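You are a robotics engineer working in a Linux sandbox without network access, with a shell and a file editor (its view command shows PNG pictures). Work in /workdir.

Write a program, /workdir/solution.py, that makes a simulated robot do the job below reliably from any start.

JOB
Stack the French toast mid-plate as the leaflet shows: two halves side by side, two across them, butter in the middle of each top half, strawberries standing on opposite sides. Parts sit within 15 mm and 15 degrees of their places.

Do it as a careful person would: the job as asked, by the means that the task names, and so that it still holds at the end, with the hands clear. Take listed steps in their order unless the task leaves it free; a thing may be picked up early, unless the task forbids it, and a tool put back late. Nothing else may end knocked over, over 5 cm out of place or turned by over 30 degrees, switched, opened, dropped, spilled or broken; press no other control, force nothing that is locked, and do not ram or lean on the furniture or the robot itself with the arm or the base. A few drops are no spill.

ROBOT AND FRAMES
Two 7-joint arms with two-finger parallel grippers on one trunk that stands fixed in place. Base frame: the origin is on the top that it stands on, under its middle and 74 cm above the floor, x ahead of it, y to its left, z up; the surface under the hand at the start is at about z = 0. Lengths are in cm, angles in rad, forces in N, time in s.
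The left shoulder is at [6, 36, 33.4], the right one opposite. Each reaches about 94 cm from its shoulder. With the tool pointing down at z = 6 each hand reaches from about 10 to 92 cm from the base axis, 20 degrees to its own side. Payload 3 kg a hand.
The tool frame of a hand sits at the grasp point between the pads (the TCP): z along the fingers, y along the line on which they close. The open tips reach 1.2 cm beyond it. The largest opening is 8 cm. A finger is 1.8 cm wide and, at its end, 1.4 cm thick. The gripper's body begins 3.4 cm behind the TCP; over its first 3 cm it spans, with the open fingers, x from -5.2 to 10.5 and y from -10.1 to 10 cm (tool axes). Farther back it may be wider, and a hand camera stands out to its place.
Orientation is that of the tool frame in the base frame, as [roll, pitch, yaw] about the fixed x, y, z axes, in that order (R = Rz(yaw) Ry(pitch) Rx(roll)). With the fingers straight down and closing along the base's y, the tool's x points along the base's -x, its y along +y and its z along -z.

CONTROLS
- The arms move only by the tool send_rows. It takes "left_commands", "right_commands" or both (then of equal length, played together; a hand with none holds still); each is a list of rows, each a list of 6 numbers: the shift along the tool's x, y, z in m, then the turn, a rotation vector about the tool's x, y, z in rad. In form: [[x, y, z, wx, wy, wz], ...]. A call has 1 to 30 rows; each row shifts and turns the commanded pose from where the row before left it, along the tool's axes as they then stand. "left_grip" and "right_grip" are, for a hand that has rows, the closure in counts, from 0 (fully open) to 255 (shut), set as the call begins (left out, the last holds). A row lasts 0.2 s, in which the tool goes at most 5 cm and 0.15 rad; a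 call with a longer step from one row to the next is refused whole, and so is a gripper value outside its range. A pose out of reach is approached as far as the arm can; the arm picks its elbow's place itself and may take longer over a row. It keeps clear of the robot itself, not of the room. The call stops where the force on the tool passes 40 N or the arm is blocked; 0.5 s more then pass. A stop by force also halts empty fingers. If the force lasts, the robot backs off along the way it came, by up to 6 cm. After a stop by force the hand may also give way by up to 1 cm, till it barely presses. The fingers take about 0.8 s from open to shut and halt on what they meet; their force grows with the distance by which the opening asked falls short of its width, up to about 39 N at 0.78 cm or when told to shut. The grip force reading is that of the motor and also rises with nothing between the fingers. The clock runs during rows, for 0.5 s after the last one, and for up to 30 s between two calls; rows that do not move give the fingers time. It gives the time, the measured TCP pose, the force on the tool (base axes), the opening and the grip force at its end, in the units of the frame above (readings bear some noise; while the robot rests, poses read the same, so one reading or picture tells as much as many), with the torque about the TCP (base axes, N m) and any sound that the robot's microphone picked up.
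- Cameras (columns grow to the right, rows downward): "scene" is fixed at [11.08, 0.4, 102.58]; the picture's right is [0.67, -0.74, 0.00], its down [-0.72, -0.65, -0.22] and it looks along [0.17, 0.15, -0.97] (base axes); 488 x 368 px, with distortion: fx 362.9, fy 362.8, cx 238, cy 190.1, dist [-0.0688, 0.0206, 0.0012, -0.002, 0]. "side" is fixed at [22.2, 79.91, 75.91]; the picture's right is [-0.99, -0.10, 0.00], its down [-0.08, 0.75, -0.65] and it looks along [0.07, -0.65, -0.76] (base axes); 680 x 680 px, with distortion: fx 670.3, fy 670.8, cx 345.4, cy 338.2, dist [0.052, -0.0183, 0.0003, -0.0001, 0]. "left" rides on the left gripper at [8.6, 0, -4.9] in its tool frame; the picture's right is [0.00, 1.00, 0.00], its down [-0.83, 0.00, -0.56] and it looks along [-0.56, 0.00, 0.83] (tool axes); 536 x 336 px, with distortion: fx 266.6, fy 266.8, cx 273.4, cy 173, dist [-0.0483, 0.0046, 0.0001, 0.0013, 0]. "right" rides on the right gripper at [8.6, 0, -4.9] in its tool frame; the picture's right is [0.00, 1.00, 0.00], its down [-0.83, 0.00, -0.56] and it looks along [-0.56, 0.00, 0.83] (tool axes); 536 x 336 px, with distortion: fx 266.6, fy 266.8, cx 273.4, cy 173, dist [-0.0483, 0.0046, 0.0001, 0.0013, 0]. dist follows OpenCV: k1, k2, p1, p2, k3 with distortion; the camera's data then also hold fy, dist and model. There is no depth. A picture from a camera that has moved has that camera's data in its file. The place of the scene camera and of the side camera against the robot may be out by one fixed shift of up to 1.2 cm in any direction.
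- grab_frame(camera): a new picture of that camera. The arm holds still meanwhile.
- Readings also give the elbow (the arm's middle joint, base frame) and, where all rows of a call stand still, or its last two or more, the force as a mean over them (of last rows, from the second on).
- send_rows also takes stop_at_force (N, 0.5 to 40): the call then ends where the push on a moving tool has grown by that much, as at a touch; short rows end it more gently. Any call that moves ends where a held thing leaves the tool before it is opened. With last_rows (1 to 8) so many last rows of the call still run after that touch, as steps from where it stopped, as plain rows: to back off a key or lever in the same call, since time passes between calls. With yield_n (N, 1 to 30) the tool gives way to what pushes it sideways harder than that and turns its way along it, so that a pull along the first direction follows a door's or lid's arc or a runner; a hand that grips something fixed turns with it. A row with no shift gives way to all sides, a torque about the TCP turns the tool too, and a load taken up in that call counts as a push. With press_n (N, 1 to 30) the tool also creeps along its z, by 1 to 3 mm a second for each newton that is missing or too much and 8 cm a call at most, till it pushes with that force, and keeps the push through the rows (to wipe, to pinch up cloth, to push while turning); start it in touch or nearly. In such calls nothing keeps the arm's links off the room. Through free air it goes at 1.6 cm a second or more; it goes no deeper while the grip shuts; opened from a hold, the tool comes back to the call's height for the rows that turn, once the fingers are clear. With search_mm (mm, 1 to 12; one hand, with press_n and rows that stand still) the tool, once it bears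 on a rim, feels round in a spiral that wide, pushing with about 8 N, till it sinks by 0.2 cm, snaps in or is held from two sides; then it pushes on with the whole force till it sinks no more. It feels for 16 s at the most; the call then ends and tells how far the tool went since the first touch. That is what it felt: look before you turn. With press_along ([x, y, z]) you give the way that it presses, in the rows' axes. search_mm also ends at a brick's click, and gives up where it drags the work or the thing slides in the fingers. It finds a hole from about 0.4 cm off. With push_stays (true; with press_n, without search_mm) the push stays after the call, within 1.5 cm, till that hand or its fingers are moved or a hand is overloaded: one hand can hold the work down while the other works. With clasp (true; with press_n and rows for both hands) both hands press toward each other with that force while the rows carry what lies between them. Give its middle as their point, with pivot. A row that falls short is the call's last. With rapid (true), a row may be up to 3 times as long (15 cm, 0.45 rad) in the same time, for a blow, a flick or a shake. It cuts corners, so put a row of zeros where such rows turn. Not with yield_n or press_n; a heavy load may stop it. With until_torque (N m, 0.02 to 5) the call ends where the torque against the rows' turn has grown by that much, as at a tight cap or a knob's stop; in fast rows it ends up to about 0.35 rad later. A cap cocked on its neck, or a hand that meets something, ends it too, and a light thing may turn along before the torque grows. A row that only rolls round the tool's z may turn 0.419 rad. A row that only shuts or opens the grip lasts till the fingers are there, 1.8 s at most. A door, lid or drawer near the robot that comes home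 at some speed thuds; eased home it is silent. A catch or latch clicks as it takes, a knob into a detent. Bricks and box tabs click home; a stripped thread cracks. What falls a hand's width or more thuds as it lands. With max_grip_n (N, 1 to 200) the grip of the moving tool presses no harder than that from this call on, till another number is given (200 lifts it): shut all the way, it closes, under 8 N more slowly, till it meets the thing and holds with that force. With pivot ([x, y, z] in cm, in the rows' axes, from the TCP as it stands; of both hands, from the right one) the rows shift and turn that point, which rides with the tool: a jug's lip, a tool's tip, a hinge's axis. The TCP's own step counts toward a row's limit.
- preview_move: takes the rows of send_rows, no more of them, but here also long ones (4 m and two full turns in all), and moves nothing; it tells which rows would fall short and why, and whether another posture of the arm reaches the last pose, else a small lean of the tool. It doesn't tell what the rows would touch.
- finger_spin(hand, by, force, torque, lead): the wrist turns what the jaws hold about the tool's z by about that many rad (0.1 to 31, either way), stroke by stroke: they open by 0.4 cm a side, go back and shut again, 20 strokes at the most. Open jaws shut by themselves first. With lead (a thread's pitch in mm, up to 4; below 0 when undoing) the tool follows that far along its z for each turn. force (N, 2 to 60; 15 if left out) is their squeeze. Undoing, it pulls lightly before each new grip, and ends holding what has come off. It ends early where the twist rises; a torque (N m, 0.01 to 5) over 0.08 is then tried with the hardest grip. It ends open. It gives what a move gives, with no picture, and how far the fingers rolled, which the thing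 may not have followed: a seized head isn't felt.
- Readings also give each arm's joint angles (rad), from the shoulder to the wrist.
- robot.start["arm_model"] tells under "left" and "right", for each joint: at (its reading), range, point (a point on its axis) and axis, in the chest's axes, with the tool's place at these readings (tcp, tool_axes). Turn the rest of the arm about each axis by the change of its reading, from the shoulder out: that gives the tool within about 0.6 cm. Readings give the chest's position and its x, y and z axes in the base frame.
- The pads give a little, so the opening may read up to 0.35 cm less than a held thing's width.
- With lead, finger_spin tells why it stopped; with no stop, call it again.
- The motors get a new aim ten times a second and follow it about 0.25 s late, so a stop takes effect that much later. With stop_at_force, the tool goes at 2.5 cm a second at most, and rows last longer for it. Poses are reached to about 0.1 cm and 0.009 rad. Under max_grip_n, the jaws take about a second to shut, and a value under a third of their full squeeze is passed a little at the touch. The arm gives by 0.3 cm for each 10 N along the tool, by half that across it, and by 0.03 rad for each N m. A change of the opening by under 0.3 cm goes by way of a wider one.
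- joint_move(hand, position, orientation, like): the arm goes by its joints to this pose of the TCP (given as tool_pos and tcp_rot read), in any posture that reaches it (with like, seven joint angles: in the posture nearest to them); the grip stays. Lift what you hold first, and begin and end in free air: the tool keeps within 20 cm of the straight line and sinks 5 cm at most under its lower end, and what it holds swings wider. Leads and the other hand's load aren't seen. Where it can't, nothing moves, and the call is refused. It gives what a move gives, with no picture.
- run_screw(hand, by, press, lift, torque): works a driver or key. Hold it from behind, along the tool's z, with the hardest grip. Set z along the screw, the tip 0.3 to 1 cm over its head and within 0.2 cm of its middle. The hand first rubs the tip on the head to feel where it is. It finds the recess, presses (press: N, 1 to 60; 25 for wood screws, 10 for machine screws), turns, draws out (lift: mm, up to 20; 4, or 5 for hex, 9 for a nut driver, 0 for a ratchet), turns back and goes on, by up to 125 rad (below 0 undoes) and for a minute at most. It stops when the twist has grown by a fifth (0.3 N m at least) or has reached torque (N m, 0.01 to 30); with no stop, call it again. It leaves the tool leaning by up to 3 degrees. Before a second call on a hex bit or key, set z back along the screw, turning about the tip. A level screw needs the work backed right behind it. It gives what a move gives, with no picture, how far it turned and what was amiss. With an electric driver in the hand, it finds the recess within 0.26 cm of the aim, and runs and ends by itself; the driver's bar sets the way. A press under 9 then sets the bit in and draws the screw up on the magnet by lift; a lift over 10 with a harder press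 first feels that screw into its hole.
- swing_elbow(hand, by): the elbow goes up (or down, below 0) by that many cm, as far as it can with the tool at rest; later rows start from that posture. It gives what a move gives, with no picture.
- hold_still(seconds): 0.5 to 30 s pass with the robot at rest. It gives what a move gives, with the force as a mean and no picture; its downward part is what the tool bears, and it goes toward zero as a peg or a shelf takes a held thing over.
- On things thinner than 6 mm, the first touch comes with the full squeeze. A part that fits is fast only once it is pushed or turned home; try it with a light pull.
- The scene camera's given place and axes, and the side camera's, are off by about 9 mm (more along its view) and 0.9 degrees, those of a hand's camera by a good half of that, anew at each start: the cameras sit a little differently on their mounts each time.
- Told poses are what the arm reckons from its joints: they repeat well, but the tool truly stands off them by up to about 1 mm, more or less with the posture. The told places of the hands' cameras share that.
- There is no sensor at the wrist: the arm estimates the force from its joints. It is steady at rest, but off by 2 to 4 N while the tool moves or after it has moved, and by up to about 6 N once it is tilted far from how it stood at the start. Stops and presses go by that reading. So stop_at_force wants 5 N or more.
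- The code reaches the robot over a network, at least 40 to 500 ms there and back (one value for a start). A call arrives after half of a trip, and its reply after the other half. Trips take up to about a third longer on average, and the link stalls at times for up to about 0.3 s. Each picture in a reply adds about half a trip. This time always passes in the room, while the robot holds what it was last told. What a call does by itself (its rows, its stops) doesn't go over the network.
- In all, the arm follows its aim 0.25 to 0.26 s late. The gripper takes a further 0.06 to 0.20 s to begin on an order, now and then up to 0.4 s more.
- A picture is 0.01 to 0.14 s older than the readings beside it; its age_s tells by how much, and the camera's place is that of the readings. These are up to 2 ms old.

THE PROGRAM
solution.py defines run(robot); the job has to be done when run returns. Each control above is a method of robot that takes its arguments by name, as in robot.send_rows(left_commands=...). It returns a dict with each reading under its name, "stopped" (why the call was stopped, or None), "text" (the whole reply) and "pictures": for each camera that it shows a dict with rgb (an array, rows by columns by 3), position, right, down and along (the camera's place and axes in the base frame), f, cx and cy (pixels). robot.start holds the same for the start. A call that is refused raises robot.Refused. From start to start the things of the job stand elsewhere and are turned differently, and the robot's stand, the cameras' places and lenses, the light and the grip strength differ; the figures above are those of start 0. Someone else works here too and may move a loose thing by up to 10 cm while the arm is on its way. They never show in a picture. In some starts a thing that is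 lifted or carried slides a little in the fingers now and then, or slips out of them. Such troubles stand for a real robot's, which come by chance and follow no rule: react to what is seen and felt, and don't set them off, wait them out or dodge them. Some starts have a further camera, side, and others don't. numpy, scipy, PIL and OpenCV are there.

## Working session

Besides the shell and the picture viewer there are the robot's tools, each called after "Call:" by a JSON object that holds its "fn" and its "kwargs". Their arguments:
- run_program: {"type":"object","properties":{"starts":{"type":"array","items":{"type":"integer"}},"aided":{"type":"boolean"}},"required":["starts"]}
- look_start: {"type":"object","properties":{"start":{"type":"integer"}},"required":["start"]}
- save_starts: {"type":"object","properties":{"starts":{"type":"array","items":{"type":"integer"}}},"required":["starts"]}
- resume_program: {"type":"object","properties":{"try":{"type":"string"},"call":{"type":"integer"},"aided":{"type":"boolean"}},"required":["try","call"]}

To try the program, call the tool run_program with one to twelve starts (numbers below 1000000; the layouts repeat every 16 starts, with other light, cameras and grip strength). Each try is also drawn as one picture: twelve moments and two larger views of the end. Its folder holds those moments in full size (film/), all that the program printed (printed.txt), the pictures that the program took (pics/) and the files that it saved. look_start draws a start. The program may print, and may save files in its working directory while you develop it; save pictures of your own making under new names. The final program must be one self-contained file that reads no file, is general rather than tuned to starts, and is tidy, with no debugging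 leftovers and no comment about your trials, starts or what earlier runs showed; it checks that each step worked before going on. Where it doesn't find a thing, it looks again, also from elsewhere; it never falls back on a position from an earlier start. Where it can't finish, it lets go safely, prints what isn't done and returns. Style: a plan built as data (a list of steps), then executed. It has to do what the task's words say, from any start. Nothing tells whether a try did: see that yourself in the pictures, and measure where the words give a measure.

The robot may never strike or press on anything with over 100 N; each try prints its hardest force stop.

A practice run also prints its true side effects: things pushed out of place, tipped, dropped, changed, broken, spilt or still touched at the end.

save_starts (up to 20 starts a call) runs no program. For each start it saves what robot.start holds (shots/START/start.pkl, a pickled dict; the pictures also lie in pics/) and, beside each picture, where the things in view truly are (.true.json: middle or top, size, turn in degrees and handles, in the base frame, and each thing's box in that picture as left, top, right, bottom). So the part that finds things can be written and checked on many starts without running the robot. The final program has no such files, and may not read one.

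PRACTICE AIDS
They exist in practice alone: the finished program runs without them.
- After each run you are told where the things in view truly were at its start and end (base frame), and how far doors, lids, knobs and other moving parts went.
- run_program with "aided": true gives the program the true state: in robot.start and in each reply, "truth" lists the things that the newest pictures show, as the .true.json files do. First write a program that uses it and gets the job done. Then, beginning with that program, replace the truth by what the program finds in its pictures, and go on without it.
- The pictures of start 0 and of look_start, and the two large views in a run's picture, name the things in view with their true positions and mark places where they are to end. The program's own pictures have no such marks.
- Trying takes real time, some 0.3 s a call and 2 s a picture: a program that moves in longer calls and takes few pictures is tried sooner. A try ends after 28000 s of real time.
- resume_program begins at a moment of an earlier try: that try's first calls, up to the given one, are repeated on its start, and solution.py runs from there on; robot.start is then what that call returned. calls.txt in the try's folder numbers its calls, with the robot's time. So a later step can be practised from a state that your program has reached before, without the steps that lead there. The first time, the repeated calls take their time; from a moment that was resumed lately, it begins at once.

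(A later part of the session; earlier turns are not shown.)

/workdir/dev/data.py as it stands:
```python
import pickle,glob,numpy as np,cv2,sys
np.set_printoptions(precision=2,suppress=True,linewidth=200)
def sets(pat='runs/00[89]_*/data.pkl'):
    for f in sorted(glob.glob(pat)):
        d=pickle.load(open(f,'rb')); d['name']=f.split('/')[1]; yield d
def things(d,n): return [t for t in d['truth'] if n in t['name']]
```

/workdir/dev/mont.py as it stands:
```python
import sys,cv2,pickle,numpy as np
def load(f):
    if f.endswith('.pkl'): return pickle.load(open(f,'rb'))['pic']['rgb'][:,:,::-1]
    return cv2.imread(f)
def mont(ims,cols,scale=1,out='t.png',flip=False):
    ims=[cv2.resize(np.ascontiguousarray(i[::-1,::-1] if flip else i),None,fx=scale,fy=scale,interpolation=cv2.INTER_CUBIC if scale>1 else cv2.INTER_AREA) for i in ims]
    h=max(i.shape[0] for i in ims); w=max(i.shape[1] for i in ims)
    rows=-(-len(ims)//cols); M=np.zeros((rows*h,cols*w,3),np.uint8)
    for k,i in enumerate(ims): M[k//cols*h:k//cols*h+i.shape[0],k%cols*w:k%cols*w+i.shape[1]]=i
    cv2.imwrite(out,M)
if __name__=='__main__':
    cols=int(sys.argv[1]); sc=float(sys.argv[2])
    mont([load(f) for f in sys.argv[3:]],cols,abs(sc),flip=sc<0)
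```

```bash
cd /workdir && cat src/p5_plan.py src/p6_motion.py
```

```text
# ---------------------------------------------------------------- choosing grasps, paths and viewpoints

TIP_ROOM = 0.25    # between the fingertips and the floor
SET_DOWN = 0.08    # between a part and the floor as it is let go
LIFT = 2.5         # how far the hand goes straight up from a part
LET_GO = 0.6       # by how much the fingers open then
WAIST = {TOAST: np.zeros(3), BUTTER: np.zeros(3), BERRY: -0.8 * UP}
SETTLES = {TOAST: 30, BUTTER: 36, BERRY: 27}  # degrees of tilt from which a part comes to rest the right way up
FINGER_ENDS = np.tile(FINGER[:, 2] > -1, 2)
LEANS = np.array([-42, -38, -34, -30, -24, -16, -8, 0, 8, 16, 24, 32, 39, 45, 50, 54, 58, 62])


def shifted(pose, by):
    return pose[0] + by, pose[1]


def pressure(room, ample, least):
    return (np.maximum(1 - room / ample, 0) ** 2).sum(0) + NO_WAY * (room < least).any(0)


def crowding(scene, p, R, gap):
    """Cost of hand poses by how near the fingers and the hand's body come to things."""
    rows, fingers = scene.clearances(hand_points(p, R, gap)), 2 * len(FINGER)
    return pressure(rows[..., :fingers].min(-1), 0.7, 0.12) + 1.5 * pressure(rows[..., fingers:].min(-1), 1.5, 0.35)


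def effort(scene, arm, p, R, cost, lifts=(0.0, LIFT + 0.5)):
    """Adds the strain on the arm at these poses and above them; also gives the postures at the last lift."""
    stretch = np.maximum(np.linalg.norm(p[:, :2] - arm.base, axis=1) - 55, 0) / 20
    cost, postures = cost + 0.3 * stretch ** 2 + 0.15 * (arm is not scene.working), np.zeros((len(p), 7))
    for lift in lifts:
        open_ = np.flatnonzero(cost < NO_WAY)
        if len(open_):
            postures[open_], strain = arm.postures(p[open_] + lift * UP, R[open_])
            cost[open_] += strain / len(lifts) + NO_WAY * (strain >= NO_WAY)
            cost[open_] += 0.5 * pressure(scene.link_clearance(arm, postures[open_])[None], 3.0, 0.5)
    return cost, postures


def passable(scene, arm, q, poses, gap, load=np.zeros((0, 3)), room=1.0):
    """The posture after going through these poses with this much room, or as much as both ends have; else None."""
    ps, Rs = densify(poses, step=1.5)
    ps, Rs = np.vstack([poses[0][0], ps]), np.concatenate([poses[0][1][None], Rs])
    points = np.concatenate([hand_points(ps, Rs, gap), ps[:, None] + load @ inverse(Rs)], 1)
    rooms = scene.clearances(points).min(-1)
    if (rooms < np.minimum(np.minimum(rooms[:, :1], rooms[:, -1:]) - 0.15, room)).any():
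        return None
    qs = arm.follow(q, *densify(poses))
    if qs is None:
        return None
    links = scene.link_clearance(arm, qs)
    return qs[-1] if links.min() >= min(links[0] - 0.3, 0.3) else None


def routes(arm, start, goal, q_start, q_goal):
    """Ways between two poses: the straight one, and the curve that evenly moving joints would give."""
    yield [goal]
    share = np.linspace(0, 1, int(np.abs(q_goal - q_start).max() / 0.25) + 3)[1:-1]
    ps, Rs, *_ = arm.frames(q_start + share[:, None] * (q_goal - q_start))
    ps[:, 2] = start[0][2] + share * (goal[0][2] - start[0][2])
    yield [*zip(ps, Rs), goal]


def raised(scene, arm, pose, height):
    """The pose lifted to this height, and aside if the arm or the hand needs that; with its posture."""
    outward = unit(np.append(pose[0][:2] - arm.base, 0))
    aside = np.vstack([np.array([0, 2, 4, 7, 11, -4])[:, None] * outward, 2 * X, 4 * X, -4 * X])
    ps = pose[0] + max(height - pose[0][2], 0) * UP + aside
    Rs = np.tile(pose[1], (len(ps), 1, 1))
    cost = crowding(scene, ps, Rs, WIDEST) + 0.06 * np.linalg.norm((ps - pose[0])[:, :2], axis=1)
    cost, postures = effort(scene, arm, ps, Rs, cost, lifts=(0.0,))
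    return (ps[cost.argmin()], pose[1]), postures[cost.argmin()]


def row_ways(scene, arm, start, q, goal, posture, gap):
    """Clear paths for an empty hand that end in about as good a posture as this, the lowest first."""
    for height in (0, 13, 19, 26):
        (up, q_up), (over, q_over) = (raised(scene, arm, pose, height) if pose[0][2] < height else (pose, joints)
                                      for pose, joints in ((start, q), (goal, posture)))
        for way in routes(arm, up, over, q_up, q_over):
            end = passable(scene, arm, q, [start, up, *way, goal], gap, room=2.0)
            if end is not None and arm.strain(end) < arm.strain(posture) + 0.5 and abs(end[6] - posture[6]) < 1.2:
                yield [up, *way, goal]


def swing_ways(scene, arm, start, goal):
    """Poses and postures high over the table, from the start to the goal, between which the joints may move freely."""
    hub = np.array([33, 0.8 * arm.base[1], 0]), tool_turn(0)
    for height in (18, 25, 33):
        for poses in ((start, goal), (start, hub, goal)):
            stops = [raised(scene, arm, pose, height) for pose in poses]
            qs = np.concatenate([np.linspace(a[1], b[1], 25) for a, b in zip(stops, stops[1:])])
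            if np.delete(scene.clearances(hand_points(*arm.frames(qs)[:2], WIDEST)), 1, 0).min() > 5.0:
                yield stops


@dataclass
class Grasp:
    hand: str
    p: np.ndarray
    R: np.ndarray
    lean: float
    gap: float    # the opening on the way down
    width: float  # of the part between the fingers
    cost: float

    @property
    def pose(self):
        return self.p, self.R


def closing_yaws(part):
    """Yaws of the tool at which level fingers would meet the part squarely, each with a cost for how askew."""
    if part.kind is BERRY and part.upright:
        return [(yaw, 0.0) for yaw in range(0, 360, 15)]
    if part.kind is BERRY:
        across = np.degrees(np.arctan2(part.R[1, 2], part.R[0, 2]))
        return [(across + side + off, 0.025 * abs(off)) for side in (0, 180) for off in (-30, -12, 0, 12, 30)]
    axes = [part.R[:, 1]] if part.kind is TOAST and abs(part.R[2, 1]) < 0.7 else part.R.T[1 * (part.kind is TOAST):]
    sides = [(90, 0.0), (270, 0.0)] + [(135, 1.5), (315, 1.5)] * (part.kind is BUTTER and bool(part.upright))
    return [(np.degrees(np.arctan2(axis[1], axis[0])) + side, 2 * abs(axis[2]) + cost)
            for axis in axes if abs(axis[2]) < 0.7 for side, cost in sides]


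def grasps(scene, arms, part):
    """The ways to take hold of a part."""
    yaws = np.array(closing_yaws(part))
    extras, alongs = [0] if part.kind is BERRY else [0, 0.4, 0.8], [0, -1.6, 1.6] if part.kind is TOAST else [0]
    which, lean, extra, along, play = lattice(range(len(yaws)), LEANS, extras, alongs, [1.7, 1.0]).T
    yaw, askew = yaws[which.astype(int)].T
    R = tool_turn(yaw, lean)
    waist = part.p + (WAIST[part.kind] + along[:, None] * X) @ part.R.T
    width = np.ptp(R[:, :, 1] @ part.points().T, axis=1)
    p = waist - 0.6 * R[:, :, 2]
    tips = (p[:, None] + FINGER @ inverse(R))[..., 2].min(1)
    rise = np.maximum(part.bottom + TIP_ROOM - tips, 0) + extra
    p = p + rise[:, None] * UP
    gap = np.minimum(width + play, WIDEST)
    cost = crowding(scene, p, R, gap) + askew + 1.2 * rise ** 2 + 0.5 * (lean / 45) ** 2 + 0.4 * np.abs(along)
    cost += NO_WAY * (rise + tips > part.points()[:, 2].max() - 0.65)
    found = []
    for hand, arm in arms.items():
        costs = effort(scene, arm, p, R, cost)[0]
        found += [Grasp(hand, p[i], R[i], lean[i], gap[i], width[i], costs[i]) for i in np.flatnonzero(costs < NO_WAY)]
    return sorted(found, key=lambda grasp: grasp.cost)


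def in_tool(part, grasp):
    """The part's pose in the tool frame."""
    return Thing(part.kind, (part.p - grasp.p) @ grasp.R, grasp.R.T @ part.R)


def tilts_when_held(held, R):
    cosine = (R @ held.R)[..., 2, 2]
    return np.degrees(np.arccos(np.clip(cosine if held.kind is BERRY else np.abs(cosine), -1, 1)))


def resting_spots(scene, arm, part):
    """Free level spots for setting a part down on the way, on the table, the board or the pan; with their costs."""
    radius = part.kind.size[0] / 2 + 0.9
    ring = rings([(radius, 0)], 12)
    spots = lattice(np.arange(14, 40, 1.5), np.arange(-64, 56, 1.5), [0])
    reach = np.linalg.norm(spots[:, :2] - arm.base, axis=1)
    cost = 0.025 * np.linalg.norm(spots - part.p, axis=1) + (np.maximum(np.abs(reach - 46) - 10, 0) / 12) ** 2
    for other in scene.all(PLATE, *PARTS):
        room = np.linalg.norm((spots - other.p)[:, :2], axis=1) - other.kind.size[0] / 2 - radius
        cost += pressure(room[None], 4.0, 0.5)
    cost += 2 * pressure(scene.clearances(spots + 3 * UP)[1:2], 18.0, 6.0)
    chosen = []
    for i in np.argsort(cost):
        if cost[i] < NO_WAY and len(chosen) < 14 and all(np.linalg.norm((spots[i] - p)[:2]) > 4 for p, _ in chosen):
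            floors = [max(scene.floors(point, reach=0)) for point in spots[i] + ring]
            if np.ptp(floors) < 0.05 and floors[0] < 1.5 and (floors[0] or scene.clutter_distance(spots[i]) > radius + 1):
                chosen.append((spots[i] + floors[0] * UP, cost[i]))
    return chosen


def releases(scene, arm, part, grasp, spots, turns, cost):
    """Tool poses that set the held part down with its middle over each spot (on its floor); with their costs."""
    held = in_tool(part, grasp)
    lowest = (held.points() @ inverse(turns))[..., 2].min(1)
    tips = (FINGER @ inverse(turns))[..., 2].min(1)
    height = np.maximum(SET_DOWN - lowest, 0.8 * TIP_ROOM - tips)
    p = spots - (turns @ held.p) * [1, 1, 0] + height[:, None] * UP
    cost = cost + crowding(scene, p, turns, grasp.width + LET_GO) + 3 * (height + lowest - SET_DOWN) ** 2
    body = p[:, None] + held.points()[::3] @ inverse(turns)
    body[..., 2] = np.maximum(body[..., 2], spots[:, None, 2] + 0.5)
    cost += NO_WAY * (scene.clearances(body).min((0, 2)) < 0.05)
    cost[np.argsort(cost)[250:]] = NO_WAY
    cost += 0.04 * turn_size(turns @ grasp.R.T)
    cost = effort(scene, arm, p, turns, cost)[0]
    best = best_of_each([i for i in np.argsort(cost)[:60] if cost[i] < NO_WAY], lambda i: tuple(spots[i]), 3)
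    return [(grasp.cost + cost[i], grasp, (p[i], turns[i])) for i in best]


def best_of_each(options, key, count):
    """The first few options of each sort."""
    seen, chosen = Counter(), []
    for option in options:
        seen[key(option)] += 1
        if seen[key(option)] <= count:
            chosen.append(option)
    return chosen


def direct_options(scene, arms, part, choices, spots, yaw):
    """Grasps and releases that take an upright part to one of these spots, the first by preference."""
    which, more = lattice(range(len(spots)), np.arange(0, 360, part.kind.symmetry or 15)).T
    options = []
    for grasp in best_of_each(choices, lambda grasp: (grasp.hand, grasp.lean), 2):
        if part.kind is BERRY or abs(grasp.R[:, 1] @ part.R[:, 2]) < 0.5:
            turns = turn(UP, yaw - part.yaw + more) @ grasp.R
            options += releases(scene, arms[grasp.hand], part, grasp, spots[which.astype(int)], turns, 1.0 * which)
    return options


def staging_options(scene, arms, part, choices, righting):
    """Grasps and releases that take a part to a free spot, either righting it or leaving it as it lies."""
    def leans(grasp):
        if not righting:
            return [(grasp.lean, 0.0)]
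        tilts = tilts_when_held(in_tool(part, grasp), tool_turn(0, LEANS))
        return [(lean, 2.5 * (tilt / SETTLES[part.kind]) ** 3) for lean, tilt in zip(LEANS, tilts)
                if tilt <= SETTLES[part.kind]]

    def promise(grasp):
        return grasp.cost + min(cost + 0.1 * max(-30 - lean, lean - 48, 0) for lean, cost in leans(grasp))

    spots = {hand: resting_spots(scene, arm, part) for hand, arm in arms.items()}
    useful = sorted((grasp for grasp in choices if leans(grasp) and spots[grasp.hand]), key=promise)
    options = []
    for grasp in best_of_each(best_of_each(useful, lambda g: (g.hand, g.lean), 1), lambda g: g.hand, 4):
        ways = [(spot, yaw, lean, spot_cost + lean_cost) for spot, spot_cost in spots[grasp.hand]
                for yaw in range(0, 360, 30) for lean, lean_cost in sorted(leans(grasp), key=lambda item: abs(item[0]))[:4]]
        places, yaws, tips, costs = map(np.array, zip(*ways))
        options += releases(scene, arms[grasp.hand], part, grasp, places, tool_turn(yaws, tips), costs)
    return options


@dataclass
class Move:
    """One move of a part, by carrying it or by pushing it."""
    part: Thing
    hand: str
    gap: float
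    hover: tuple
    posture: np.ndarray  # at the hover
    path: list           # from the first touch of the part to the last
    result: Thing        # the part after it
    width: float = None  # between the fingers; None for a push


def way_in(scene, arm, pose, gap):
    """A pose above this one, its posture, and the posture after coming down from there (None if blocked)."""
    hover, posture = raised(scene, arm, pose, pose[0][2] + 7.5)
    return hover, posture, passable(scene, arm, posture, [hover, shifted(pose, LIFT * UP), pose], gap)


def connect(scene, arm, part, grasp, release):
    """The move with the lowest clear path from a grasp to a release, or None."""
    rest, held = scene.without(part), in_tool(part, grasp)
    load = held.points()[::2]
    hover, posture, q = way_in(scene, arm, grasp.pose, grasp.gap)
    if q is None:
        return None
    result = Thing(part.kind, release[0] + release[1] @ held.p, release[1] @ held.R)
    result.R = result.at_rest()
    result.p[2] += rest.floors(result.p)[-1] - result.bottom
    for height in (4.5, 6.0, 7.5, 9.0, 11.0, 14.0):
        if height < max(grasp.p[2], release[0][2]) + LIFT:
            continue
        lifted, over = shifted(grasp.pose, LIFT * UP), shifted(release, LIFT * UP)
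        (start, q_start), (goal, q_goal) = (raised(rest, arm, pose, height) for pose in (lifted, over))
        for way in routes(arm, start, goal, q_start, q_goal):
            path = [grasp.pose, lifted, start, *way, over, release]
            ends = np.array([p + np.vstack([load, HAND_BODY]) @ R.T for p, R in (start, goal)])
            if np.delete(rest.clearances(ends), [1, 3], 0).min() > 1.3 and all(
                    passable(rest, arm, at, poses, grasp.width, load, room) is not None
                    for at, poses, room in ((q_start, [start, *way], 1.3), (q, path, 0.2))):
                return Move(part, grasp.hand, grasp.gap, hover, posture, path, result, grasp.width)
    return None


def carries(scene, arms, part, options, alike):
    """The best of these options that have a clear path, with no more than so many to the same place."""
    options = best_of_each(sorted(options, key=lambda option: option[0]), lambda o: tuple(o[2][0] // 3), alike)
    moves = (connect(scene, arms[grasp.hand], part, grasp, release) for _, grasp, release in options[:14])
    return filter(None, moves)


def pushes(scene, arms, part, goal, direction):
    """Moves that slide a part along a direction till it lies as the goal does: with both fingers, or one's back."""
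    rest, across = scene.without(part), np.cross(UP, direction)
    quarter, lean = lattice(range(4), LEANS).T
    R = tool_turn(np.degrees(np.arctan2(direction[1], direction[0])) + 90 * quarter, lean)
    gap = np.where(quarter % 2, 0, np.clip(np.ptp(goal.points() @ across) - 3.6, 0, 5))
    ends = finger_points(gap)[:, FINGER_ENDS] @ inverse(R)
    middle = (part.p * [1, 1, 0] - (ends @ across).mean(1)[:, None] * across
              + (part.bottom + 0.45 - ends[..., 2].min(1))[:, None] * UP)
    start, end = (middle + (((thing.points() - part.p) @ direction).min() - (ends @ direction).max(1) - run_up)[:, None]
                  * direction for thing, run_up in ((part, 0.8), (goal, 0)))
    cost = crowding(scene, start, R, gap) + crowding(rest, end, R, gap) + (lean / 20) ** 2 + 2 * (quarter % 2)
    cost += NO_WAY * (R[:, :, 2] @ direction < -0.01)
    costs = {hand: effort(scene, arm, end, R, cost)[0] for hand, arm in arms.items()}
    for cost, hand, i in sorted((cost, hand, i) for hand in arms for i, cost in enumerate(costs[hand]))[:10]:
        path = [(start[i], R[i]), (end[i], R[i])]
        hover, posture, q = way_in(scene, arms[hand], path[0], gap[i])
        if cost < NO_WAY and q is not None and passable(rest, arms[hand], q, path, gap[i], room=0.15) is not None:
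            yield Move(part, hand, gap[i], hover, posture, path, goal)


def shoves(scene, arms, part):
    """Pushes that slide a part into the open."""
    rest = scene.without(part)
    sides = [unit(axis * [1, 1, 0]) for axis in part.R.T if abs(axis[2]) < 0.7]
    for length in (3.0, 5.0, 7.5):
        for direction in sides + [-side for side in sides]:
            body = part.points() + np.linspace(0, length, 8)[:, None, None] * direction
            body[..., 2] = np.maximum(body[..., 2], part.bottom + 0.4)
            rooms = rest.clearances(body).min(-1)
            if (rooms > np.minimum(rooms[:, :1] - 0.1, 0.2)).all():
                goal = Thing(part.kind, part.p + length * direction, part.R)
                yield from islice(pushes(scene, arms, part, goal, direction), 1)


def advances(scene, arms, part, spots, yaw):
    """Moves that bring a part to one of the spots or, if it is not upright, right it."""
    choices, rest = grasps(scene, arms, part), scene.without(part)
    if part.upright:
        return carries(scene, arms, part, direct_options(rest, arms, part, choices, spots, yaw), 14)
    return carries(scene, arms, part, staging_options(rest, arms, part, choices, righting=True), 3)


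def stagings(scene, arms, part):
    """Moves that take a part, as it lies, to a free spot."""
    return carries(scene, arms, part, staging_options(scene.without(part), arms, part, grasps(scene, arms, part), False), 1)


def detours(scene, arms, part, spots, yaw, loose):
    """Moves of a part, or of a loose one in its way, after which it can be advanced, or picked up if it now cannot."""
    def freed(scene, part):
        return any(advances(scene, arms, part, spots, yaw)) or stuck and any(stagings(scene, arms, part))

    stuck = not any(stagings(scene, arms, part))
    near = (other for other in loose if other is not part and np.linalg.norm(other.p - [part.p, spots[0]], axis=1).min() < 16)
    blockers = (other for other in near if freed(scene.without(other), part))
    for move in chain(islice(stagings(scene, arms, part), 5), shoves(scene, arms, part),
                      chain.from_iterable(islice(stagings(scene, arms, other), 8) for other in blockers)):
        after = replace(scene, things=[move.result if thing is move.part else thing for thing in scene.things])
        if freed(after, move.result if move.part is part else part):
            yield move


def viewpoints(scene, arms, joints, target, distance, earlier):
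    """Hands, tool poses and postures that show a point from about this far, unlike the earlier views; the best first."""
    yaw, lean, aside, far = lattice(range(0, 360, 20), [0, 17, 34], [-0.33, 0, 0.33], [1.0, 1.3]).T
    R = tool_turn(yaw, lean)
    sight = (distance * far)[:, None] * apply(R, unit(CAMERA_ALONG + aside[:, None] * Y))
    p = target - sight - R @ CAMERA_AT
    line = target + 1.5 * UP - np.linspace(0.1, 1, 10)[:, None, None] * sight
    cost = 1.5 * (far - 1) + 0.3 * np.abs(aside) + 2.0 * (scene.clearances(line).min((0, 1)) < 1.0)
    cost += pressure(scene.clearances(hand_points(p, R, WIDEST)).min(-1), 5.0, 2.5)
    for view in earlier:
        cost += 3.0 * np.maximum(1 - np.linalg.norm(unit(sight) - unit(target - view.p), axis=1) / 0.7, 0)
    found = []
    for hand in joints:
        costs, postures = effort(scene, arms[hand], p, R, cost, lifts=(0.0,))
        costs += 0.2 * np.linalg.norm(postures - joints[hand], axis=1) + 0.6 * (arms[hand] is not scene.working)
        found += [(costs[i], hand, (p[i], R[i]), postures[i]) for i in np.argsort(costs)[:6] if costs[i] < NO_WAY]
    return [way[1:] for way in sorted(found, key=lambda way: way[0])]


# ---------------------------------------------------------------- moving

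SQUEEZE = 3.0          # N; well under what dents soft food
GRIP_STIFFNESS = 27.0  # N per cm by which the opening asked falls short of a part's width


class Trouble(Exception):
    """A move did not go as planned."""


class Hands:
    """The robot's controls, in terms of tool poses (position, rotation matrix)."""

    def __init__(self, robot):
        self.robot = robot
        self.reading = robot.start
        self.arms = {hand: Arm(robot.start, hand) for hand in HANDS}
        self.aim = {hand: self.pose(hand) for hand in HANDS}
        self.cameras = {hand: Camera() for hand in HANDS}

    def pose(self, hand):
        turned = Rotation.from_euler("xyz", self.reading[f"{hand}_tcp_rot"]).as_matrix()
        return np.array(self.reading[f"{hand}_tool_pos"]), turned

    def joints(self, hand):
        return np.array(self.reading[f"{hand}_joint angles"])

    def gap(self, hand):
        return self.reading[f"{hand}_finger_gap"]

    def squeeze(self, hand):
        return self.reading[f"{hand}_grip_force"]

    def rows(self, hand, poses, step, angle):
        start = self.aim[hand]
        ps, Rs = densify([start, *poses], step, angle)
        before_p, before_R = np.vstack([start[0], ps[:-1]]), np.concatenate([start[1][None], Rs[:-1]])
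        return np.hstack([apply(inverse(before_R), ps - before_p) / 100, to_vector(inverse(before_R) @ Rs)]).tolist()

    def reaches(self, hand, poses):
        """Whether the robot expects to get through these poses from where the hand is."""
        for step, angle in ((4, 0.25), (8, 0.5), (20, 1.0), (400, 4.0)):
            rows = self.rows(hand, poses, step, angle)
            if len(rows) <= 30:
                break
        try:
            return "fall short" not in self.robot.preview_move(**{f"{hand}_commands": rows})["text"]
        except self.robot.Refused:
            return False

    def arrive(self, hand, goal):
        p, R = self.pose(hand)
        there = np.linalg.norm(p - goal[0]) < 0.45 and turn_size(R.T @ goal[1]) < 0.04
        self.aim[hand] = goal if there and not self.reading["stopped"] else (p, R)
        if self.reading["stopped"] or not there:
            raise Trouble(self.reading["stopped"] or f"the {hand} hand fell short")

    def move(self, hand, poses, step=3.5, angle=0.13, **options):
        rows = self.rows(hand, poses, step, angle)
        if np.abs(rows).max() < 1e-5:
            return
        for first in range(0, len(rows), 30):
            self.reading = self.robot.send_rows(**{f"{hand}_commands": rows[first:first + 30]}, **options)
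            if self.reading["stopped"]:
                break
        self.arrive(hand, poses[-1])

    def swing(self, hand, pose, posture):
        """Goes by the joints, to end in this posture; false if the robot finds no way."""
        try:
            self.reading = self.robot.joint_move(hand=hand, position=pose[0].tolist(), like=posture.tolist(),
                                                 orientation=Rotation.from_matrix(pose[1]).as_euler("xyz").tolist())
        except self.robot.Refused:
            return False
        self.arrive(hand, pose)
        return True

    def grip(self, hand, gap):
        for _ in range(2):
            self.reading = self.robot.send_rows(**{f"{hand}_commands": [[0.0] * 6], f"{hand}_grip": closure(gap)})
            if not self.reading["stopped"]:
                break
            self.aim[hand] = self.pose(hand)

    def pinch(self, hand, width):
        """Closes on a soft part in small steps, till it is just held."""
        gap = width - 0.03
        while gap > width - 0.65:
            self.grip(hand, gap)
            if self.squeeze(hand) > 0.8 * SQUEEZE:
                if self.gap(hand) > width + 0.5:
                    raise Trouble("the fingers met something wider than the part")
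                return
            gap -= max((SQUEEZE - self.squeeze(hand)) / GRIP_STIFFNESS, 0.035)
        raise Trouble("the fingers closed on nothing")

    def holding(self, hand):
        return self.squeeze(hand) > 0.3 * SQUEEZE

    def lower(self, hand, pose, step, force):
        """Comes gently to a pose, or as near as it can before it touches; gives the distance left."""
        for _ in range(2):
            try:
                self.move(hand, [pose], step=step, stop_at_force=force)
            except Trouble:
                pass
            left = np.linalg.norm(self.aim[hand][0] - pose[0])
            if left < 0.25:
                break
        return left

    def look(self, hand):
        if self.gap(hand) < WIDEST - 0.5:
            self.grip(hand, WIDEST)
        picture = self.robot.grab_frame(camera=hand)["pictures"][hand]
        return View(picture, self.cameras[hand], self.pose(hand), self.gap(hand))


def closure(gap):
    return int(round(255 * (1 - np.clip(gap / WIDEST, 0, 1))))
```

```bash
cd /workdir && cat src/p7_job.py; cat dev/debug.py; cat dev/lib.py dev/show.py
```

```text
# ---------------------------------------------------------------- skills

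PARKING = {"left": (np.array([32.0, 62, 34]), tool_turn(45)), "right": (np.array([32.0, -62, 34]), tool_turn(-45))}
LOOKOUTS = [("left", 42, 35, 0), ("left", 14, 35, 0), ("right", -18, 35, 0), ("right", -48, 35, 0)]  # hand, y, z, yaw
MORE_LOOKOUTS = [("right", -62, 24, -60), ("right", -36, 22, 90), ("right", -10, 24, 60), ("left", -14, 24, -90),
                 ("left", 10, 24, -60), ("left", 36, 22, -90), ("left", 60, 24, 60)]
FINGER_ROOM = np.array([0.95, 1.4])  # how far outside its place a toast half is set down, to leave room for a finger
GOOD_ENOUGH = (1.2, 12)              # cm and degrees


@dataclass(frozen=True)
class Place:
    """Where a part is to end, from the middle of the plate."""
    name: str
    kind: Kind
    x: float
    y: float
    floor: float
    yaw: float = 0


class Job:
    """What the steps of the plan are made of: getting about, looking, and moving parts."""

    def __init__(self, robot):
        self.hands = Hands(robot)
        self.arms = self.hands.arms
        self.scene = Scene([arm.base for arm in self.arms.values()])
        self.parked = set()
        self.finished = set()    # steps that have been seen to hold
        self.tries = Counter()   # of each step
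        self.misses = Counter()  # of each part
        self.sharp = set()       # things seen from close by since the last move of a part

    # getting about

    def travel(self, hand, goal, posture):
        """Takes an empty hand to a pose and posture, once the other one is out of its way."""
        for other in set(HANDS) - {hand} - self.parked:
            self.park(other)
        self.parked.discard(hand)
        self.scene.working = self.arms[hand]
        self.go(hand, goal, posture)

    def go(self, hand, goal, posture):
        hands, arm = self.hands, self.arms[hand]
        for way in islice(row_ways(self.scene, arm, hands.aim[hand], hands.joints(hand), goal, posture, hands.gap(hand)), 3):
            if hands.reaches(hand, way):
                return hands.move(hand, way)
        for (up, _), *stops in islice(swing_ways(self.scene, arm, hands.aim[hand], goal), 3):
            hands.move(hand, [up])
            if all(hands.swing(hand, *stop) for stop in stops):
                return hands.move(hand, [goal])
        raise Trouble(f"no clear way for the {hand} hand")

    def park(self, hand):
        p, R = PARKING[hand]
        self.go(hand, (p, R), self.arms[hand].postures(p[None], R[None])[0][0])
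        self.parked.add(hand)

    def withdraw(self, hand):
        """Lifts a hand away from whatever it is at."""
        pose = self.hands.aim[hand]
        self.hands.move(hand, [shifted(pose, LIFT * UP)], step=0.8)
        self.hands.move(hand, [raised(self.scene, self.arms[hand], pose, pose[0][2] + 7.5)[0]], step=2.0)

    def recover(self):
        """Lets go and gets the hands off the table after a move has gone wrong."""
        for hand in set(HANDS) - self.parked:
            with suppress(Trouble):
                if self.hands.holding(hand):
                    self.hands.grip(hand, self.hands.gap(hand) + LET_GO)
                if self.hands.aim[hand][0][2] < 9:
                    self.withdraw(hand)

    def clear_hands(self):
        for hand in set(HANDS) - self.parked:
            with suppress(Trouble):
                self.park(hand)

    # looking

    def views_from(self, lookouts):
        for hand, y, z, yaw in lookouts:
            p, R = np.array([32.0, y, z]), tool_turn(yaw, 25)
            with suppress(Trouble):
                self.travel(hand, (p, R), self.arms[hand].postures(p[None], R[None])[0][0])
                yield self.hands.look(hand)

    def views_of(self, target, distance, count, hands=HANDS):
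        """Pictures of a point from different sides."""
        views = []
        for _ in range(count):
            joints = {hand: self.hands.joints(hand) for hand in hands}
            for hand, pose, posture in viewpoints(self.scene, self.arms, joints, target, distance, views):
                with suppress(Trouble):
                    self.travel(hand, pose, posture)
                    views.append(self.hands.look(hand))
                    break
        return views

    def search(self, kind, wanted):
        """Looks over the table from one place after another, till the wanted thing is known."""
        for view in self.views_from(LOOKOUTS + MORE_LOOKOUTS):
            self.observe([view])
            if wanted():
                return
        raise Trouble(f"no {kind.name} in sight")

    def observe(self, views, focus=()):
        """Updates the scene; if the plate has been moved, what lay on it is expected to have gone along."""
        before = {plate: plate.p for plate in self.scene.all(PLATE)}
        update(self.scene, views, focus, GROUND)
        for plate, was in before.items():
            for part in self.scene.all(*PARTS) if np.linalg.norm(plate.p - was) > 0.6 else []:
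                if np.linalg.norm((part.p - was)[:2]) < PLATE.size[0] / 2:
                    part.p, part.views = part.p + plate.p - was, []
        update(self.scene, views, focus, PARTS)

    def inspect(self, part):
        """Looks closely at a part and at what is loose around it."""
        views = self.views_of(part.p, 23 if part.kind is TOAST else 19, 2)
        focus = {part} | {other for other in self.loose() + self.scene.all(BOARD) if other.distance(part.p) < 6}
        self.observe(views, focus)
        self.sharp |= {thing for thing in focus if sum(in_sight(thing, view) for view in views) > 1} | {part}

    # where things stand

    def spot(self, place):
        return self.scene.all(PLATE)[0].p * [1, 1, 0] + [place.x, place.y, place.floor]

    def occupant(self, place, within):
        """The part that is upright at a place, within so many cm and degrees; or None."""
        for part in self.scene.all(place.kind):
            period = place.kind.symmetry
            askew = abs((part.yaw - place.yaw + period / 2) % period - period / 2) if period else 0
            off = part.p - self.spot(place) - place.kind.size[2] / 2 * UP
            if part.upright and abs(off[2]) < 0.6 and np.linalg.norm(off[:2]) < within[0] and askew < within[1]:
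                return part
        return None

    def holds(self, step):
        """Whether a step is done. One that was done before, or was tried often, need not be so exact."""
        if step.place is None:
            return step in self.finished
        lenient = step in self.finished or self.tries[step] >= 3
        return bool(self.occupant(step.place, np.maximum(step.within, GOOD_ENOUGH) if lenient else step.within))

    def loose(self):
        placed = [self.occupant(step.place, np.maximum(step.within, GOOD_ENOUGH)) for step in self.finished
                  if step.act is Job.put and self.holds(step)]
        return [part for part in self.scene.all(*PARTS) if part not in placed]

    # moving parts

    def perform(self, options):
        """Makes the first of these moves that the arm can do, and looks at the outcome."""
        for move in islice(options, 6):
            if move.part not in self.sharp:
                return self.inspect(move.part)
            with suppress(Trouble):
                self.travel(move.hand, move.hover, move.posture)
                if self.hands.reaches(move.hand, [shifted(move.path[0], LIFT * UP), *move.path]):
                    break
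        else:
            raise Trouble("no way to get at the part")
        self.sharp.clear()
        self.finished.discard(PLAN[-1])
        view = self.hands.look(move.hand)
        if Matcher([view], self.scene.without(move.part), move.part.kind).denies(move.part):
            self.observe([view], [move.part])
            raise Trouble(f"the {move.part.kind.name} is not where it was")
        self.hands.grip(move.hand, move.gap)
        self.hands.move(move.hand, [shifted(move.path[0], LIFT * UP)], step=2.0)
        if self.hands.lower(move.hand, move.path[0], 0.3, 7) > 0.35:
            raise Trouble("the fingers met something on the way down")
        if move.width:
            self.carry(move)
        else:
            self.push(move)
        self.withdraw(move.hand)
        self.inspect(move.result)

    def push(self, move):
        self.hands.lower(move.hand, move.path[1], 0.25, 6)
        self.scene.things[self.scene.things.index(move.part)] = move.result
        start, end = move.path
        self.hands.move(move.hand, [shifted(self.hands.aim[move.hand], 0.5 * unit(start[0] - end[0]))], step=0.5)

    def carry(self, move):
        """Takes a part along its path and lets go; where the way is blocked, it goes back to where it lay."""
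        hands, hand = self.hands, move.hand
        hands.pinch(hand, move.width)
        self.scene.things.remove(move.part)
        try:
            self.deliver(hand, move.path[1:])
            self.scene.things.append(move.result)
        except Trouble:
            if hands.holding(hand):
                ps, Rs = densify(move.path)
                reached = np.argmin(np.linalg.norm(ps - hands.aim[hand][0], axis=1) + 9 * turn_size(Rs @ hands.aim[hand][1].T))
                self.deliver(hand, [*zip(ps[:reached][::-1], Rs[:reached][::-1]), move.path[0]])
                self.scene.things.append(move.part)
            else:
                lost = hands.aim[hand][0]
                self.withdraw(hand)
                self.observe(self.views_of(lost * [1, 1, 0] + 2 * UP, 30, 2))
            raise

    def deliver(self, hand, path):
        hands = self.hands
        hands.move(hand, [*path[:-1], shifted(path[-1], 1.3 * UP)], step=2.2, angle=0.11)
        if not hands.holding(hand):
            raise Trouble("the part slipped out of the fingers")
        if hands.lower(hand, path[-1], 0.15, 5.5) > 1.1:
            raise Trouble("something is under the part")
        hands.grip(hand, hands.gap(hand) + LET_GO)

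    # the steps

    def look_around(self, _):
        """Finds the things, and checks both hand cameras on the plate."""
        hands, scene = self.hands, self.scene
        for hand in HANDS:
            p, R = hands.aim[hand]
            hands.move(hand, [(np.array([min(p[0], 40), p[1], max(p[2], 34)]), R)])
        survey = list(self.views_from(LOOKOUTS))
        update(scene, survey, kinds=[PLATE, PAN])
        if not scene.all(PLATE):
            self.search(PLATE, lambda: scene.all(PLATE))
        plate = scene.all(PLATE)[0]
        for hand in reversed(HANDS):
            views = self.views_of(plate.p, 30, 3, [hand]) + [view for view in survey if view.camera is hands.cameras[hand]]
            calibrate(hands.cameras[hand], [view for view in views if in_sight(plate, view)], plate)
            for view in views:
                view.refresh()
        update(scene, survey, scene.all(PAN))
        map_clutter(scene, survey)
        self.finished.add(PLAN[0])

    def put(self, place):
        """One move toward having a part at this place: to the place itself if that can be done."""
        def free():
            return [part for part in self.loose() if part.kind is place.kind]

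        def bother(part):
            away = np.linalg.norm(part.p - spot)
            grasp_cost = min([grasp.cost for grasp in grasps(self.scene, self.arms, part)] + [8])
            return grasp_cost + 2 * (not part.upright) + 0.02 * away - 4 * (away < 11) + 1.5 * self.misses[part]

        if not free():
            self.search(place.kind, free)
        spot = self.spot(place)
        part = min(free(), key=bother)
        if part not in self.sharp:
            self.inspect(part)
            if part not in free():
                return
        outward = unit(np.array([place.x, place.y, 0.0]))
        spots = self.spot(place) + (FINGER_ROOM if place.kind is TOAST else np.zeros(1))[:, None] * outward
        self.misses[part] += 1
        self.perform(chain(advances(self.scene, self.arms, part, spots, place.yaw),
                           detours(self.scene, self.arms, part, spots, place.yaw, self.loose())))

    def close_up(self, place):
        """Pushes a toast half the rest of the way to its place."""
        part = self.occupant(place, SET_OUT)
        if part not in self.sharp:
            self.inspect(part)
            if part is not self.occupant(place, SET_OUT):
                return
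        R, way = turn(UP, place.yaw), self.spot(place) - part.p
        sides = sorted((sign * R[:, axis] for axis in (0, 1) for sign in (1, -1)), key=lambda side: -side @ way)
        self.perform(chain.from_iterable(
            pushes(self.scene, self.arms, part, Thing(TOAST, part.p + max(side @ way, 0) * side, R), side)
            for side in sides if side @ way > -0.2))

    def check(self, _):
        """Looks at the whole plate once more."""
        plate = self.scene.all(PLATE)[0]
        self.observe(self.views_of(plate.p + 2 * UP, 29, 2), [plate, *self.scene.all(BUTTER, BERRY)])
        self.finished.add(PLAN[-1])


# ---------------------------------------------------------------- the plan

@dataclass(frozen=True)
class Step:
    title: str
    act: Callable
    place: Place = None
    within: tuple = None  # cm and degrees off its place within which the part counts as there
    limit: int = 9        # of tries


NEAR_HALF = Place("near bottom half", TOAST, -2.7, 0, 0.5, yaw=90)
FAR_HALF = Place("far bottom half", TOAST, 2.7, 0, 0.5, yaw=90)
RIGHT_HALF = Place("right top half", TOAST, 0, -2.7, 2.7)
LEFT_HALF = Place("left top half", TOAST, 0, 2.7, 2.7)
RIGHT_BUTTER = Place("right butter", BUTTER, 0, -2.7, 4.9)
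LEFT_BUTTER = Place("left butter", BUTTER, 0, 2.7, 4.9)
RIGHT_BERRY = Place("right strawberry", BERRY, 0, -7.8, 0.5)
LEFT_BERRY = Place("left strawberry", BERRY, 0, 7.8, 0.5)
SET_OUT, PUSHED_HOME, SET_DOWN_WELL = (2.3, 20), (0.5, 5), (0.9, 9)

PLAN = [
    Step("look over the table", Job.look_around, limit=3),
    Step("set down the near bottom half", Job.put, NEAR_HALF, SET_OUT),
    Step("set down the far bottom half", Job.put, FAR_HALF, SET_OUT),
    Step("push the near bottom half home", Job.close_up, NEAR_HALF, PUSHED_HOME),
    Step("push the far bottom half home", Job.close_up, FAR_HALF, PUSHED_HOME),
    Step("set down the right top half", Job.put, RIGHT_HALF, SET_OUT),
    Step("set down the left top half", Job.put, LEFT_HALF, SET_OUT),
    Step("push the right top half home", Job.close_up, RIGHT_HALF, PUSHED_HOME),
    Step("push the left top half home", Job.close_up, LEFT_HALF, PUSHED_HOME),
    Step("lay butter on the right top half", Job.put, RIGHT_BUTTER, SET_DOWN_WELL, limit=14),
    Step("lay butter on the left top half", Job.put, LEFT_BUTTER, SET_DOWN_WELL, limit=14),
    Step("stand a strawberry on the right", Job.put, RIGHT_BERRY, SET_DOWN_WELL, limit=14),
    Step("stand a strawberry on the left", Job.put, LEFT_BERRY, SET_DOWN_WELL, limit=14),
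    Step("check the finished plate", Job.check, limit=5),
]


def next_step(job):
    """The first step that does not hold; those before it are noted as finished."""
    for step in PLAN:
        if not job.holds(step):
            return step
        job.finished.add(step)
    return None


def run(robot):
    job = Job(robot)
    while (step := next_step(job)) and job.tries[step] < step.limit:
        job.tries[step] += 1
        try:
            step.act(job, step.place)
        except Trouble as trouble:
            print(f"Could not {step.title}: {trouble}")
            job.recover()
    job.clear_hands()
    if step:
        print("Not done: " + "; ".join(later.title for later in PLAN[PLAN.index(step):]))


# ======== development logging
import pickle as _pk, time as _tm, traceback as _tb
np.set_printoptions(precision=2, suppress=True, linewidth=220)
def _log(*a): open('log.txt', 'a').write(' '.join(map(str, a)).replace('np.float64','') + '\n')
_print = print
def print(*a): _log('PRINT', *a); _print(*[str(x)[:150] for x in a])
_D = dict(views=[], obs=[], truth=[], n=0, job=None)
_NM = {PLATE: 'plate', PAN: 'skillet', BOARD: 'board', TOAST: 'toast', BUTTER: 'butter', BERRY: 'straw'}
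def _yl(R): return f'y{(np.degrees(np.arctan2(R[1,1],R[0,1]))+90)%360-180:.0f} l{np.degrees(np.arcsin(R[2,0])):.0f}'
def _th(t):
    s = f'{t.kind.name[:6]} {t.p} yaw {t.yaw:.0f} tilt {t.tilt:.0f} d {t.doubt:.2f}'
    ts = [g for g in _D['truth'] if _NM[t.kind] in g['name']]
    if ts and t.kind is not PAN:
        g = min(ts, key=lambda g: np.linalg.norm(g['centre'] - t.p)); sy = t.kind.symmetry
        s += f"  ERR {t.p - g['centre']} dyaw {((t.yaw - g['yaw'] + sy / 2) % sy - sy / 2) if sy else 0:.0f} ttilt {g['tilt']:.0f}"
    return s
class _R:
    def __init__(s, r): s.r = r; s.start = r.start; s.Refused = r.Refused
    def __getattr__(s, name):
        def f(**k):
            _D['n'] += 1
            try: r = getattr(s.r, name)(**k)
            except s.Refused as e: _log('   #', _D['n'], name, 'REFUSED', e); raise
            if name == 'grab_frame':
                _D['pic'] = r['pictures'][k['camera']]; _D['truth'] = _D['truth'][-0:] if 'truth' not in r else [g for g in _D['truth'] if g.get('n', 0) > _D['n'] - 8 and not any(h['name'] == g['name'] and np.linalg.norm(np.subtract(h['centre'], g['centre'])) < 2.2 for h in r['truth'])] + [dict(g, n=_D['n']) for g in r['truth']]
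            elif name == 'preview_move':
                if 'fall short' in r['text']: _log('   #', _D['n'], 'preview', r['text'][:200].replace('\n', ' '))
            else:
                h = k.get('hand') or ('left' if 'left_commands' in k else 'right'); R = Rotation.from_euler('xyz', r[h + '_tcp_rot']).as_matrix()
                _log('   #', _D['n'], f"t{r['clock']:.0f}", name[:5], h[0], len(k.get(h + '_commands', [])), {a: b for a, b in k.items() if a.endswith('grip') or a.startswith('stop')} or '', np.array(r[h + '_tool_pos']), _yl(R), 'F', np.array(r[h + '_force']), 'gap', r[h + '_finger_gap'], 'sq', r[h + '_grip_force'], 'STOP ' + r['stopped'] if r['stopped'] else '', *[l for l in r['text'].split('\n') if 'sound' in l or 'heard' in l])
            return r
        return f
def _wrap(cls, name, before=None, after=None):
    f = getattr(cls, name)
    def g(self, *a, **k):
        st = before(self, *a, **k) if before else None
        r = f(self, *a, **k)
        if after: after(self, st, r, *a, **k)
        return r
    setattr(cls, name, g)
def _look(self, st, v, hand):
    v.n = len(_D['views']); _D['views'].append(dict(hand=hand, pic=_D['pic'], pose=self.pose(hand), gap=self.gap(hand), truth=list(_D['truth']), call=_D['n'])); _log('   view', v.n, hand, 'call', _D['n'])
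_wrap(Hands, 'look', None, _look)
def _snap(sc): return [(t.kind.name, t.p.copy(), t.R.copy(), [v.n for v in t.views]) for t in sc.things]
_update = update
def update(scene, views, focus=(), kinds=GROUND + PARTS):
    was = {t: (t.p.copy(), t.R.copy()) for t in scene.things}; t0 = _tm.process_time()
    _D['obs'].append(dict(things=_snap(scene), views=[v.n for v in views], focus=[i for i, t in enumerate(scene.things) if t in focus], kinds=[k.name for k in kinds]))
    _update(scene, views, focus, kinds); _D['obs'][-1]['after'] = _snap(scene)
    for t in scene.things:
        if t not in was or t in focus and t.kind in kinds or np.abs(was[t][0] - t.p).max() > 1e-6: _log('  obs', len(_D['obs']) - 1, 'NEW' if t not in was else 'fit' if t in focus else 'DENIED', _th(t), '' if t not in was else f'moved {np.linalg.norm(was[t][0] - t.p):.2f}')
    for t in was:
        if t not in scene.things: _log('  obs', len(_D['obs']) - 1, 'GONE', _th(t))
_denies = Matcher.denies
def _den(self, thing):
    r = _denies(self, thing)
    if len(self.views) == 1 and self.views[0].n == len(_D['views']) - 1 and _tb.extract_stack()[-2].name == 'perform':
        t = self.fit(thing, UNMOVED, (3, 2, 1), True, thing); m, _, u = self.evidence(t, True)
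        _log('  hover', r, 'seen', len(m), 'unseen', u, 'bad', (np.abs(m) > 2.5).sum(), 'shift', t.p - thing.p, _th(thing))
        _D['obs'].append(dict(things=_snap(_D['job'].scene), views=[self.views[0].n], focus=[_D['job'].scene.things.index(thing)], kinds=[]))
    return r
Matcher.denies = _den
for _n in ('carry', 'push'):
    _wrap(Job, _n, lambda s, m, n=_n: _log(' ', n.upper(), m.hand, m.part.kind.name, m.part.p, _yl(m.path[0][1]), f'gap {m.gap:.1f}/{m.width or 0:.2f}', '->', m.result.p, _yl(m.path[-1][1]), 'tcp', m.path[0][0], m.path[-1][0]))
_next = next_step
def next_step(job):
    _D['job'] = job; s = _next(job); _log('STEP', s and s.title, job.tries[s], f'cpu {_tm.process_time():.0f} wall {_tm.time() - _D["t0"]:.0f}'); return s
_init = Trouble.__init__
def _ti(self, *a): _init(self, *a); _log('  TROUBLE', *a)
Trouble.__init__ = _ti
_run = run
def run(robot):
    _D['t0'] = _tm.time()
    try: _run(_R(robot))
    except BaseException: _log(_tb.format_exc()); raise
    finally:
        j = _D['job']
        for t in j.scene.things: _log('END', _th(t))
        _log('END cpu', round(_tm.process_time()), 'wall', round(_tm.time() - _D['t0']), 'calls', _D['n'], 'pics', len(_D['views']))
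        _pk.dump(dict(views=_D['views'], obs=_D['obs'], cams={h: (c.mount, c.tint) for h, c in j.hands.cameras.items()}, clutter=j.scene.clutter), open('run.pkl', 'wb'))
import sys; sys.path.insert(0,'/workdir/dev')
from data import *
from mont import mont
exec(''.join(open(f).read() for f in sorted(glob.glob('/workdir/src/p[1-5]_*.py'))))
def mk(v,cam=None):
    w=View(v['pic'],cam or Camera(),v['pose'],v['gap']); w.rgb=np.clip(np.exp(w.log)-6,0,255).astype(np.uint8); return w
def tint(d,hand):
    pl=np.array(things(d,'plate')[0]['centre']); o=[]
    for v in d['views']:
        if v['hand']==hand and v['tag']=='cal':
            w=mk(v); u=w.project(pl+lattice(np.arange(-7,8.),np.arange(-7,8.),[-.6]))[0]
            o.append([np.median(w.sample(c,u,0)) for c in w.chroma()])
    return np.mean(o,0)-PLATE_TINT
COL={PLATE:(255,120,0),PAN:(0,255,0),BOARD:(255,0,255),TOAST:(0,255,255),BUTTER:(255,255,255),BERRY:(255,255,0)}
def draw(w,kinds=COL,fits=()):
    im=np.ascontiguousarray(w.rgb[:,:,::-1]); im[cv2.morphologyEx(w.blocked,cv2.MORPH_GRADIENT,disc(1))>0]=(90,90,90)
    for k in kinds: im[np.abs(w.edges(k)-.5)<.3]=COL[k]
    for t in fits:
        for u in w.project(w.outline(t)[0])[0]: cv2.circle(im,(int(round(u[0])),int(round(u[1]))),1 if t.kind in GROUND else 0,(0,0,255) if t.kind is not BERRY else (0,255,0),-1)
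    return im
NAME={PLATE:'plate',PAN:'skillet',BOARD:'board',TOAST:'toast',BUTTER:'butter',BERRY:'straw'}
BASES=[np.array([6,36.]),np.array([6,-36.])]
def err(d,t):
    ts=things(d,NAME[t.kind])
    if not ts: return None
    g=min(ts,key=lambda g:np.linalg.norm(g['centre']-t.p)); e=t.p-g['centre']
    if t.kind is PAN: e=e+8.45*np.array([-np.cos(np.radians(g['yaw'])),-np.sin(np.radians(g['yaw'])),0]); e[2]=0
    tl=t.tilt if t.kind is BERRY else min(t.tilt,180-t.tilt); gt=g['tilt'] if t.kind is BERRY else min(g['tilt'],180-g['tilt'])
    sy=t.kind.symmetry; ey=((t.yaw-g['yaw']+sy/2)%sy-sy/2)*(1) if sy and gt<5 else 0
    return e,tl,gt,ey
def setup(d):
    sc=Scene(BASES); cams={h:Camera() for h in HANDS}; V=[mk(v,cams[v['hand']]) for v in d['views']]
    for w,v in zip(V,d['views']): w.tag,w.hand=v['tag'],v['hand']
    update(sc,[w for w in V if w.tag=='survey'],kinds=[PLATE]); pl=sc.all(PLATE)[0]; P=[]
    for h in HANDS:
        calibrate(cams[h],[w for w in V if w.hand==h and w.tag in('survey','cal') and in_sight(pl,w)],pl); P.append(err(d,pl)[0][:2])
        for w in V:
            if w.hand==h: w.refresh()
    return sc,cams,V,P
def crop(w,t,im,size=260,span=None):
    u,z=w.project(t.p); h=(span or t.kind.size[0]*.85)*w.focal[0]/z; s=size/(2*h)
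    return cv2.warpAffine(im,np.array([[-s,0,size/2+s*u[0]],[0,-s,size/2+s*u[1]]]),(size,size),flags=cv2.INTER_NEAREST)
def true(d,kind):
    return [(Thing(kind,np.array(g['centre'],float),turn(UP,g['yaw'])),g) for g in things(d,NAME[kind])]
def zoom(w,t,fits,size=260,span=None):
    u,z=w.project(t.p); h=(span or t.kind.size[0]*.85)*w.focal[0]/z; s=size/(2*h); M=np.array([[-s,0,size/2+s*u[0]],[0,-s,size/2+s*u[1]]])
    im=cv2.warpAffine(np.ascontiguousarray(w.rgb[:,:,::-1]),M,(size,size),flags=cv2.INTER_CUBIC)
    e=cv2.warpAffine(w.edges(t.kind).astype(np.float32),M,(size,size)); im[np.abs(e)<.7/s]=(255,255,0)
    for f,c in zip(fits,((0,0,255),(0,255,0),(255,0,255),(255,255,255))):
        for q in w.project(w.outline(f)[0])[0]: cv2.circle(im,tuple(np.round(M@[*q,1]).astype(int)),1,c,-1)
    return im

KINDS={k.name:k for k in GROUND+PARTS}
class Run:
    def __init__(s,n):
        s.dir=sorted(glob.glob(f'/workdir/runs/*{n}' if 'start' in str(n) else f'/workdir/runs/{int(n):03d}_*'))[-1]; s.d=pickle.load(open(s.dir+'/run.pkl','rb')); s.cams={h:Camera(*c) for h,c in s.d['cams'].items()}; s.V={}
    def view(s,i):
        if i not in s.V: v=s.d['views'][i]; w=s.V[i]=mk(v,s.cams[v['hand']]); w.n=i; w.truth=v['truth']
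        return s.V[i]
    def obs(s,k,key='things'):
        o=s.d['obs'][k]; sc=Scene(BASES,[Thing(KINDS[n],p.copy(),R.copy(),0,[s.view(i) for i in vs]) for n,p,R,vs in o[key]],s.d['clutter'])
        return sc,[s.view(i) for i in o['views']],[sc.things[i] for i in o['focus']] if key=='things' else [],[KINDS[n] for n in o['kinds']]
def th(t): return f'{t.kind.name[:6]} {t.p} yaw {t.yaw:.0f} tilt {t.tilt:.0f} d {t.doubt:.2f}'
exec(open('dev/lib.py').read())
# show.py run obs... : views of each observation with masks and fitted outlines
r=Run(sys.argv[1]); ims=[]
for k in sys.argv[2:]:
    if k[0]=='v': ims.append(draw(r.view(int(k[1:])),kinds=())); continue
    sc,V,_,_=r.obs(int(k),'after' if 'after' in r.d['obs'][int(k)] else 'things')
    ims+=[draw(w,kinds=PARTS+(PLATE,),fits=sc.things) for w in V]
mont(ims,2 if len(ims)<5 else 3,1.5 if len(ims)<5 else 1,flip=True)
```

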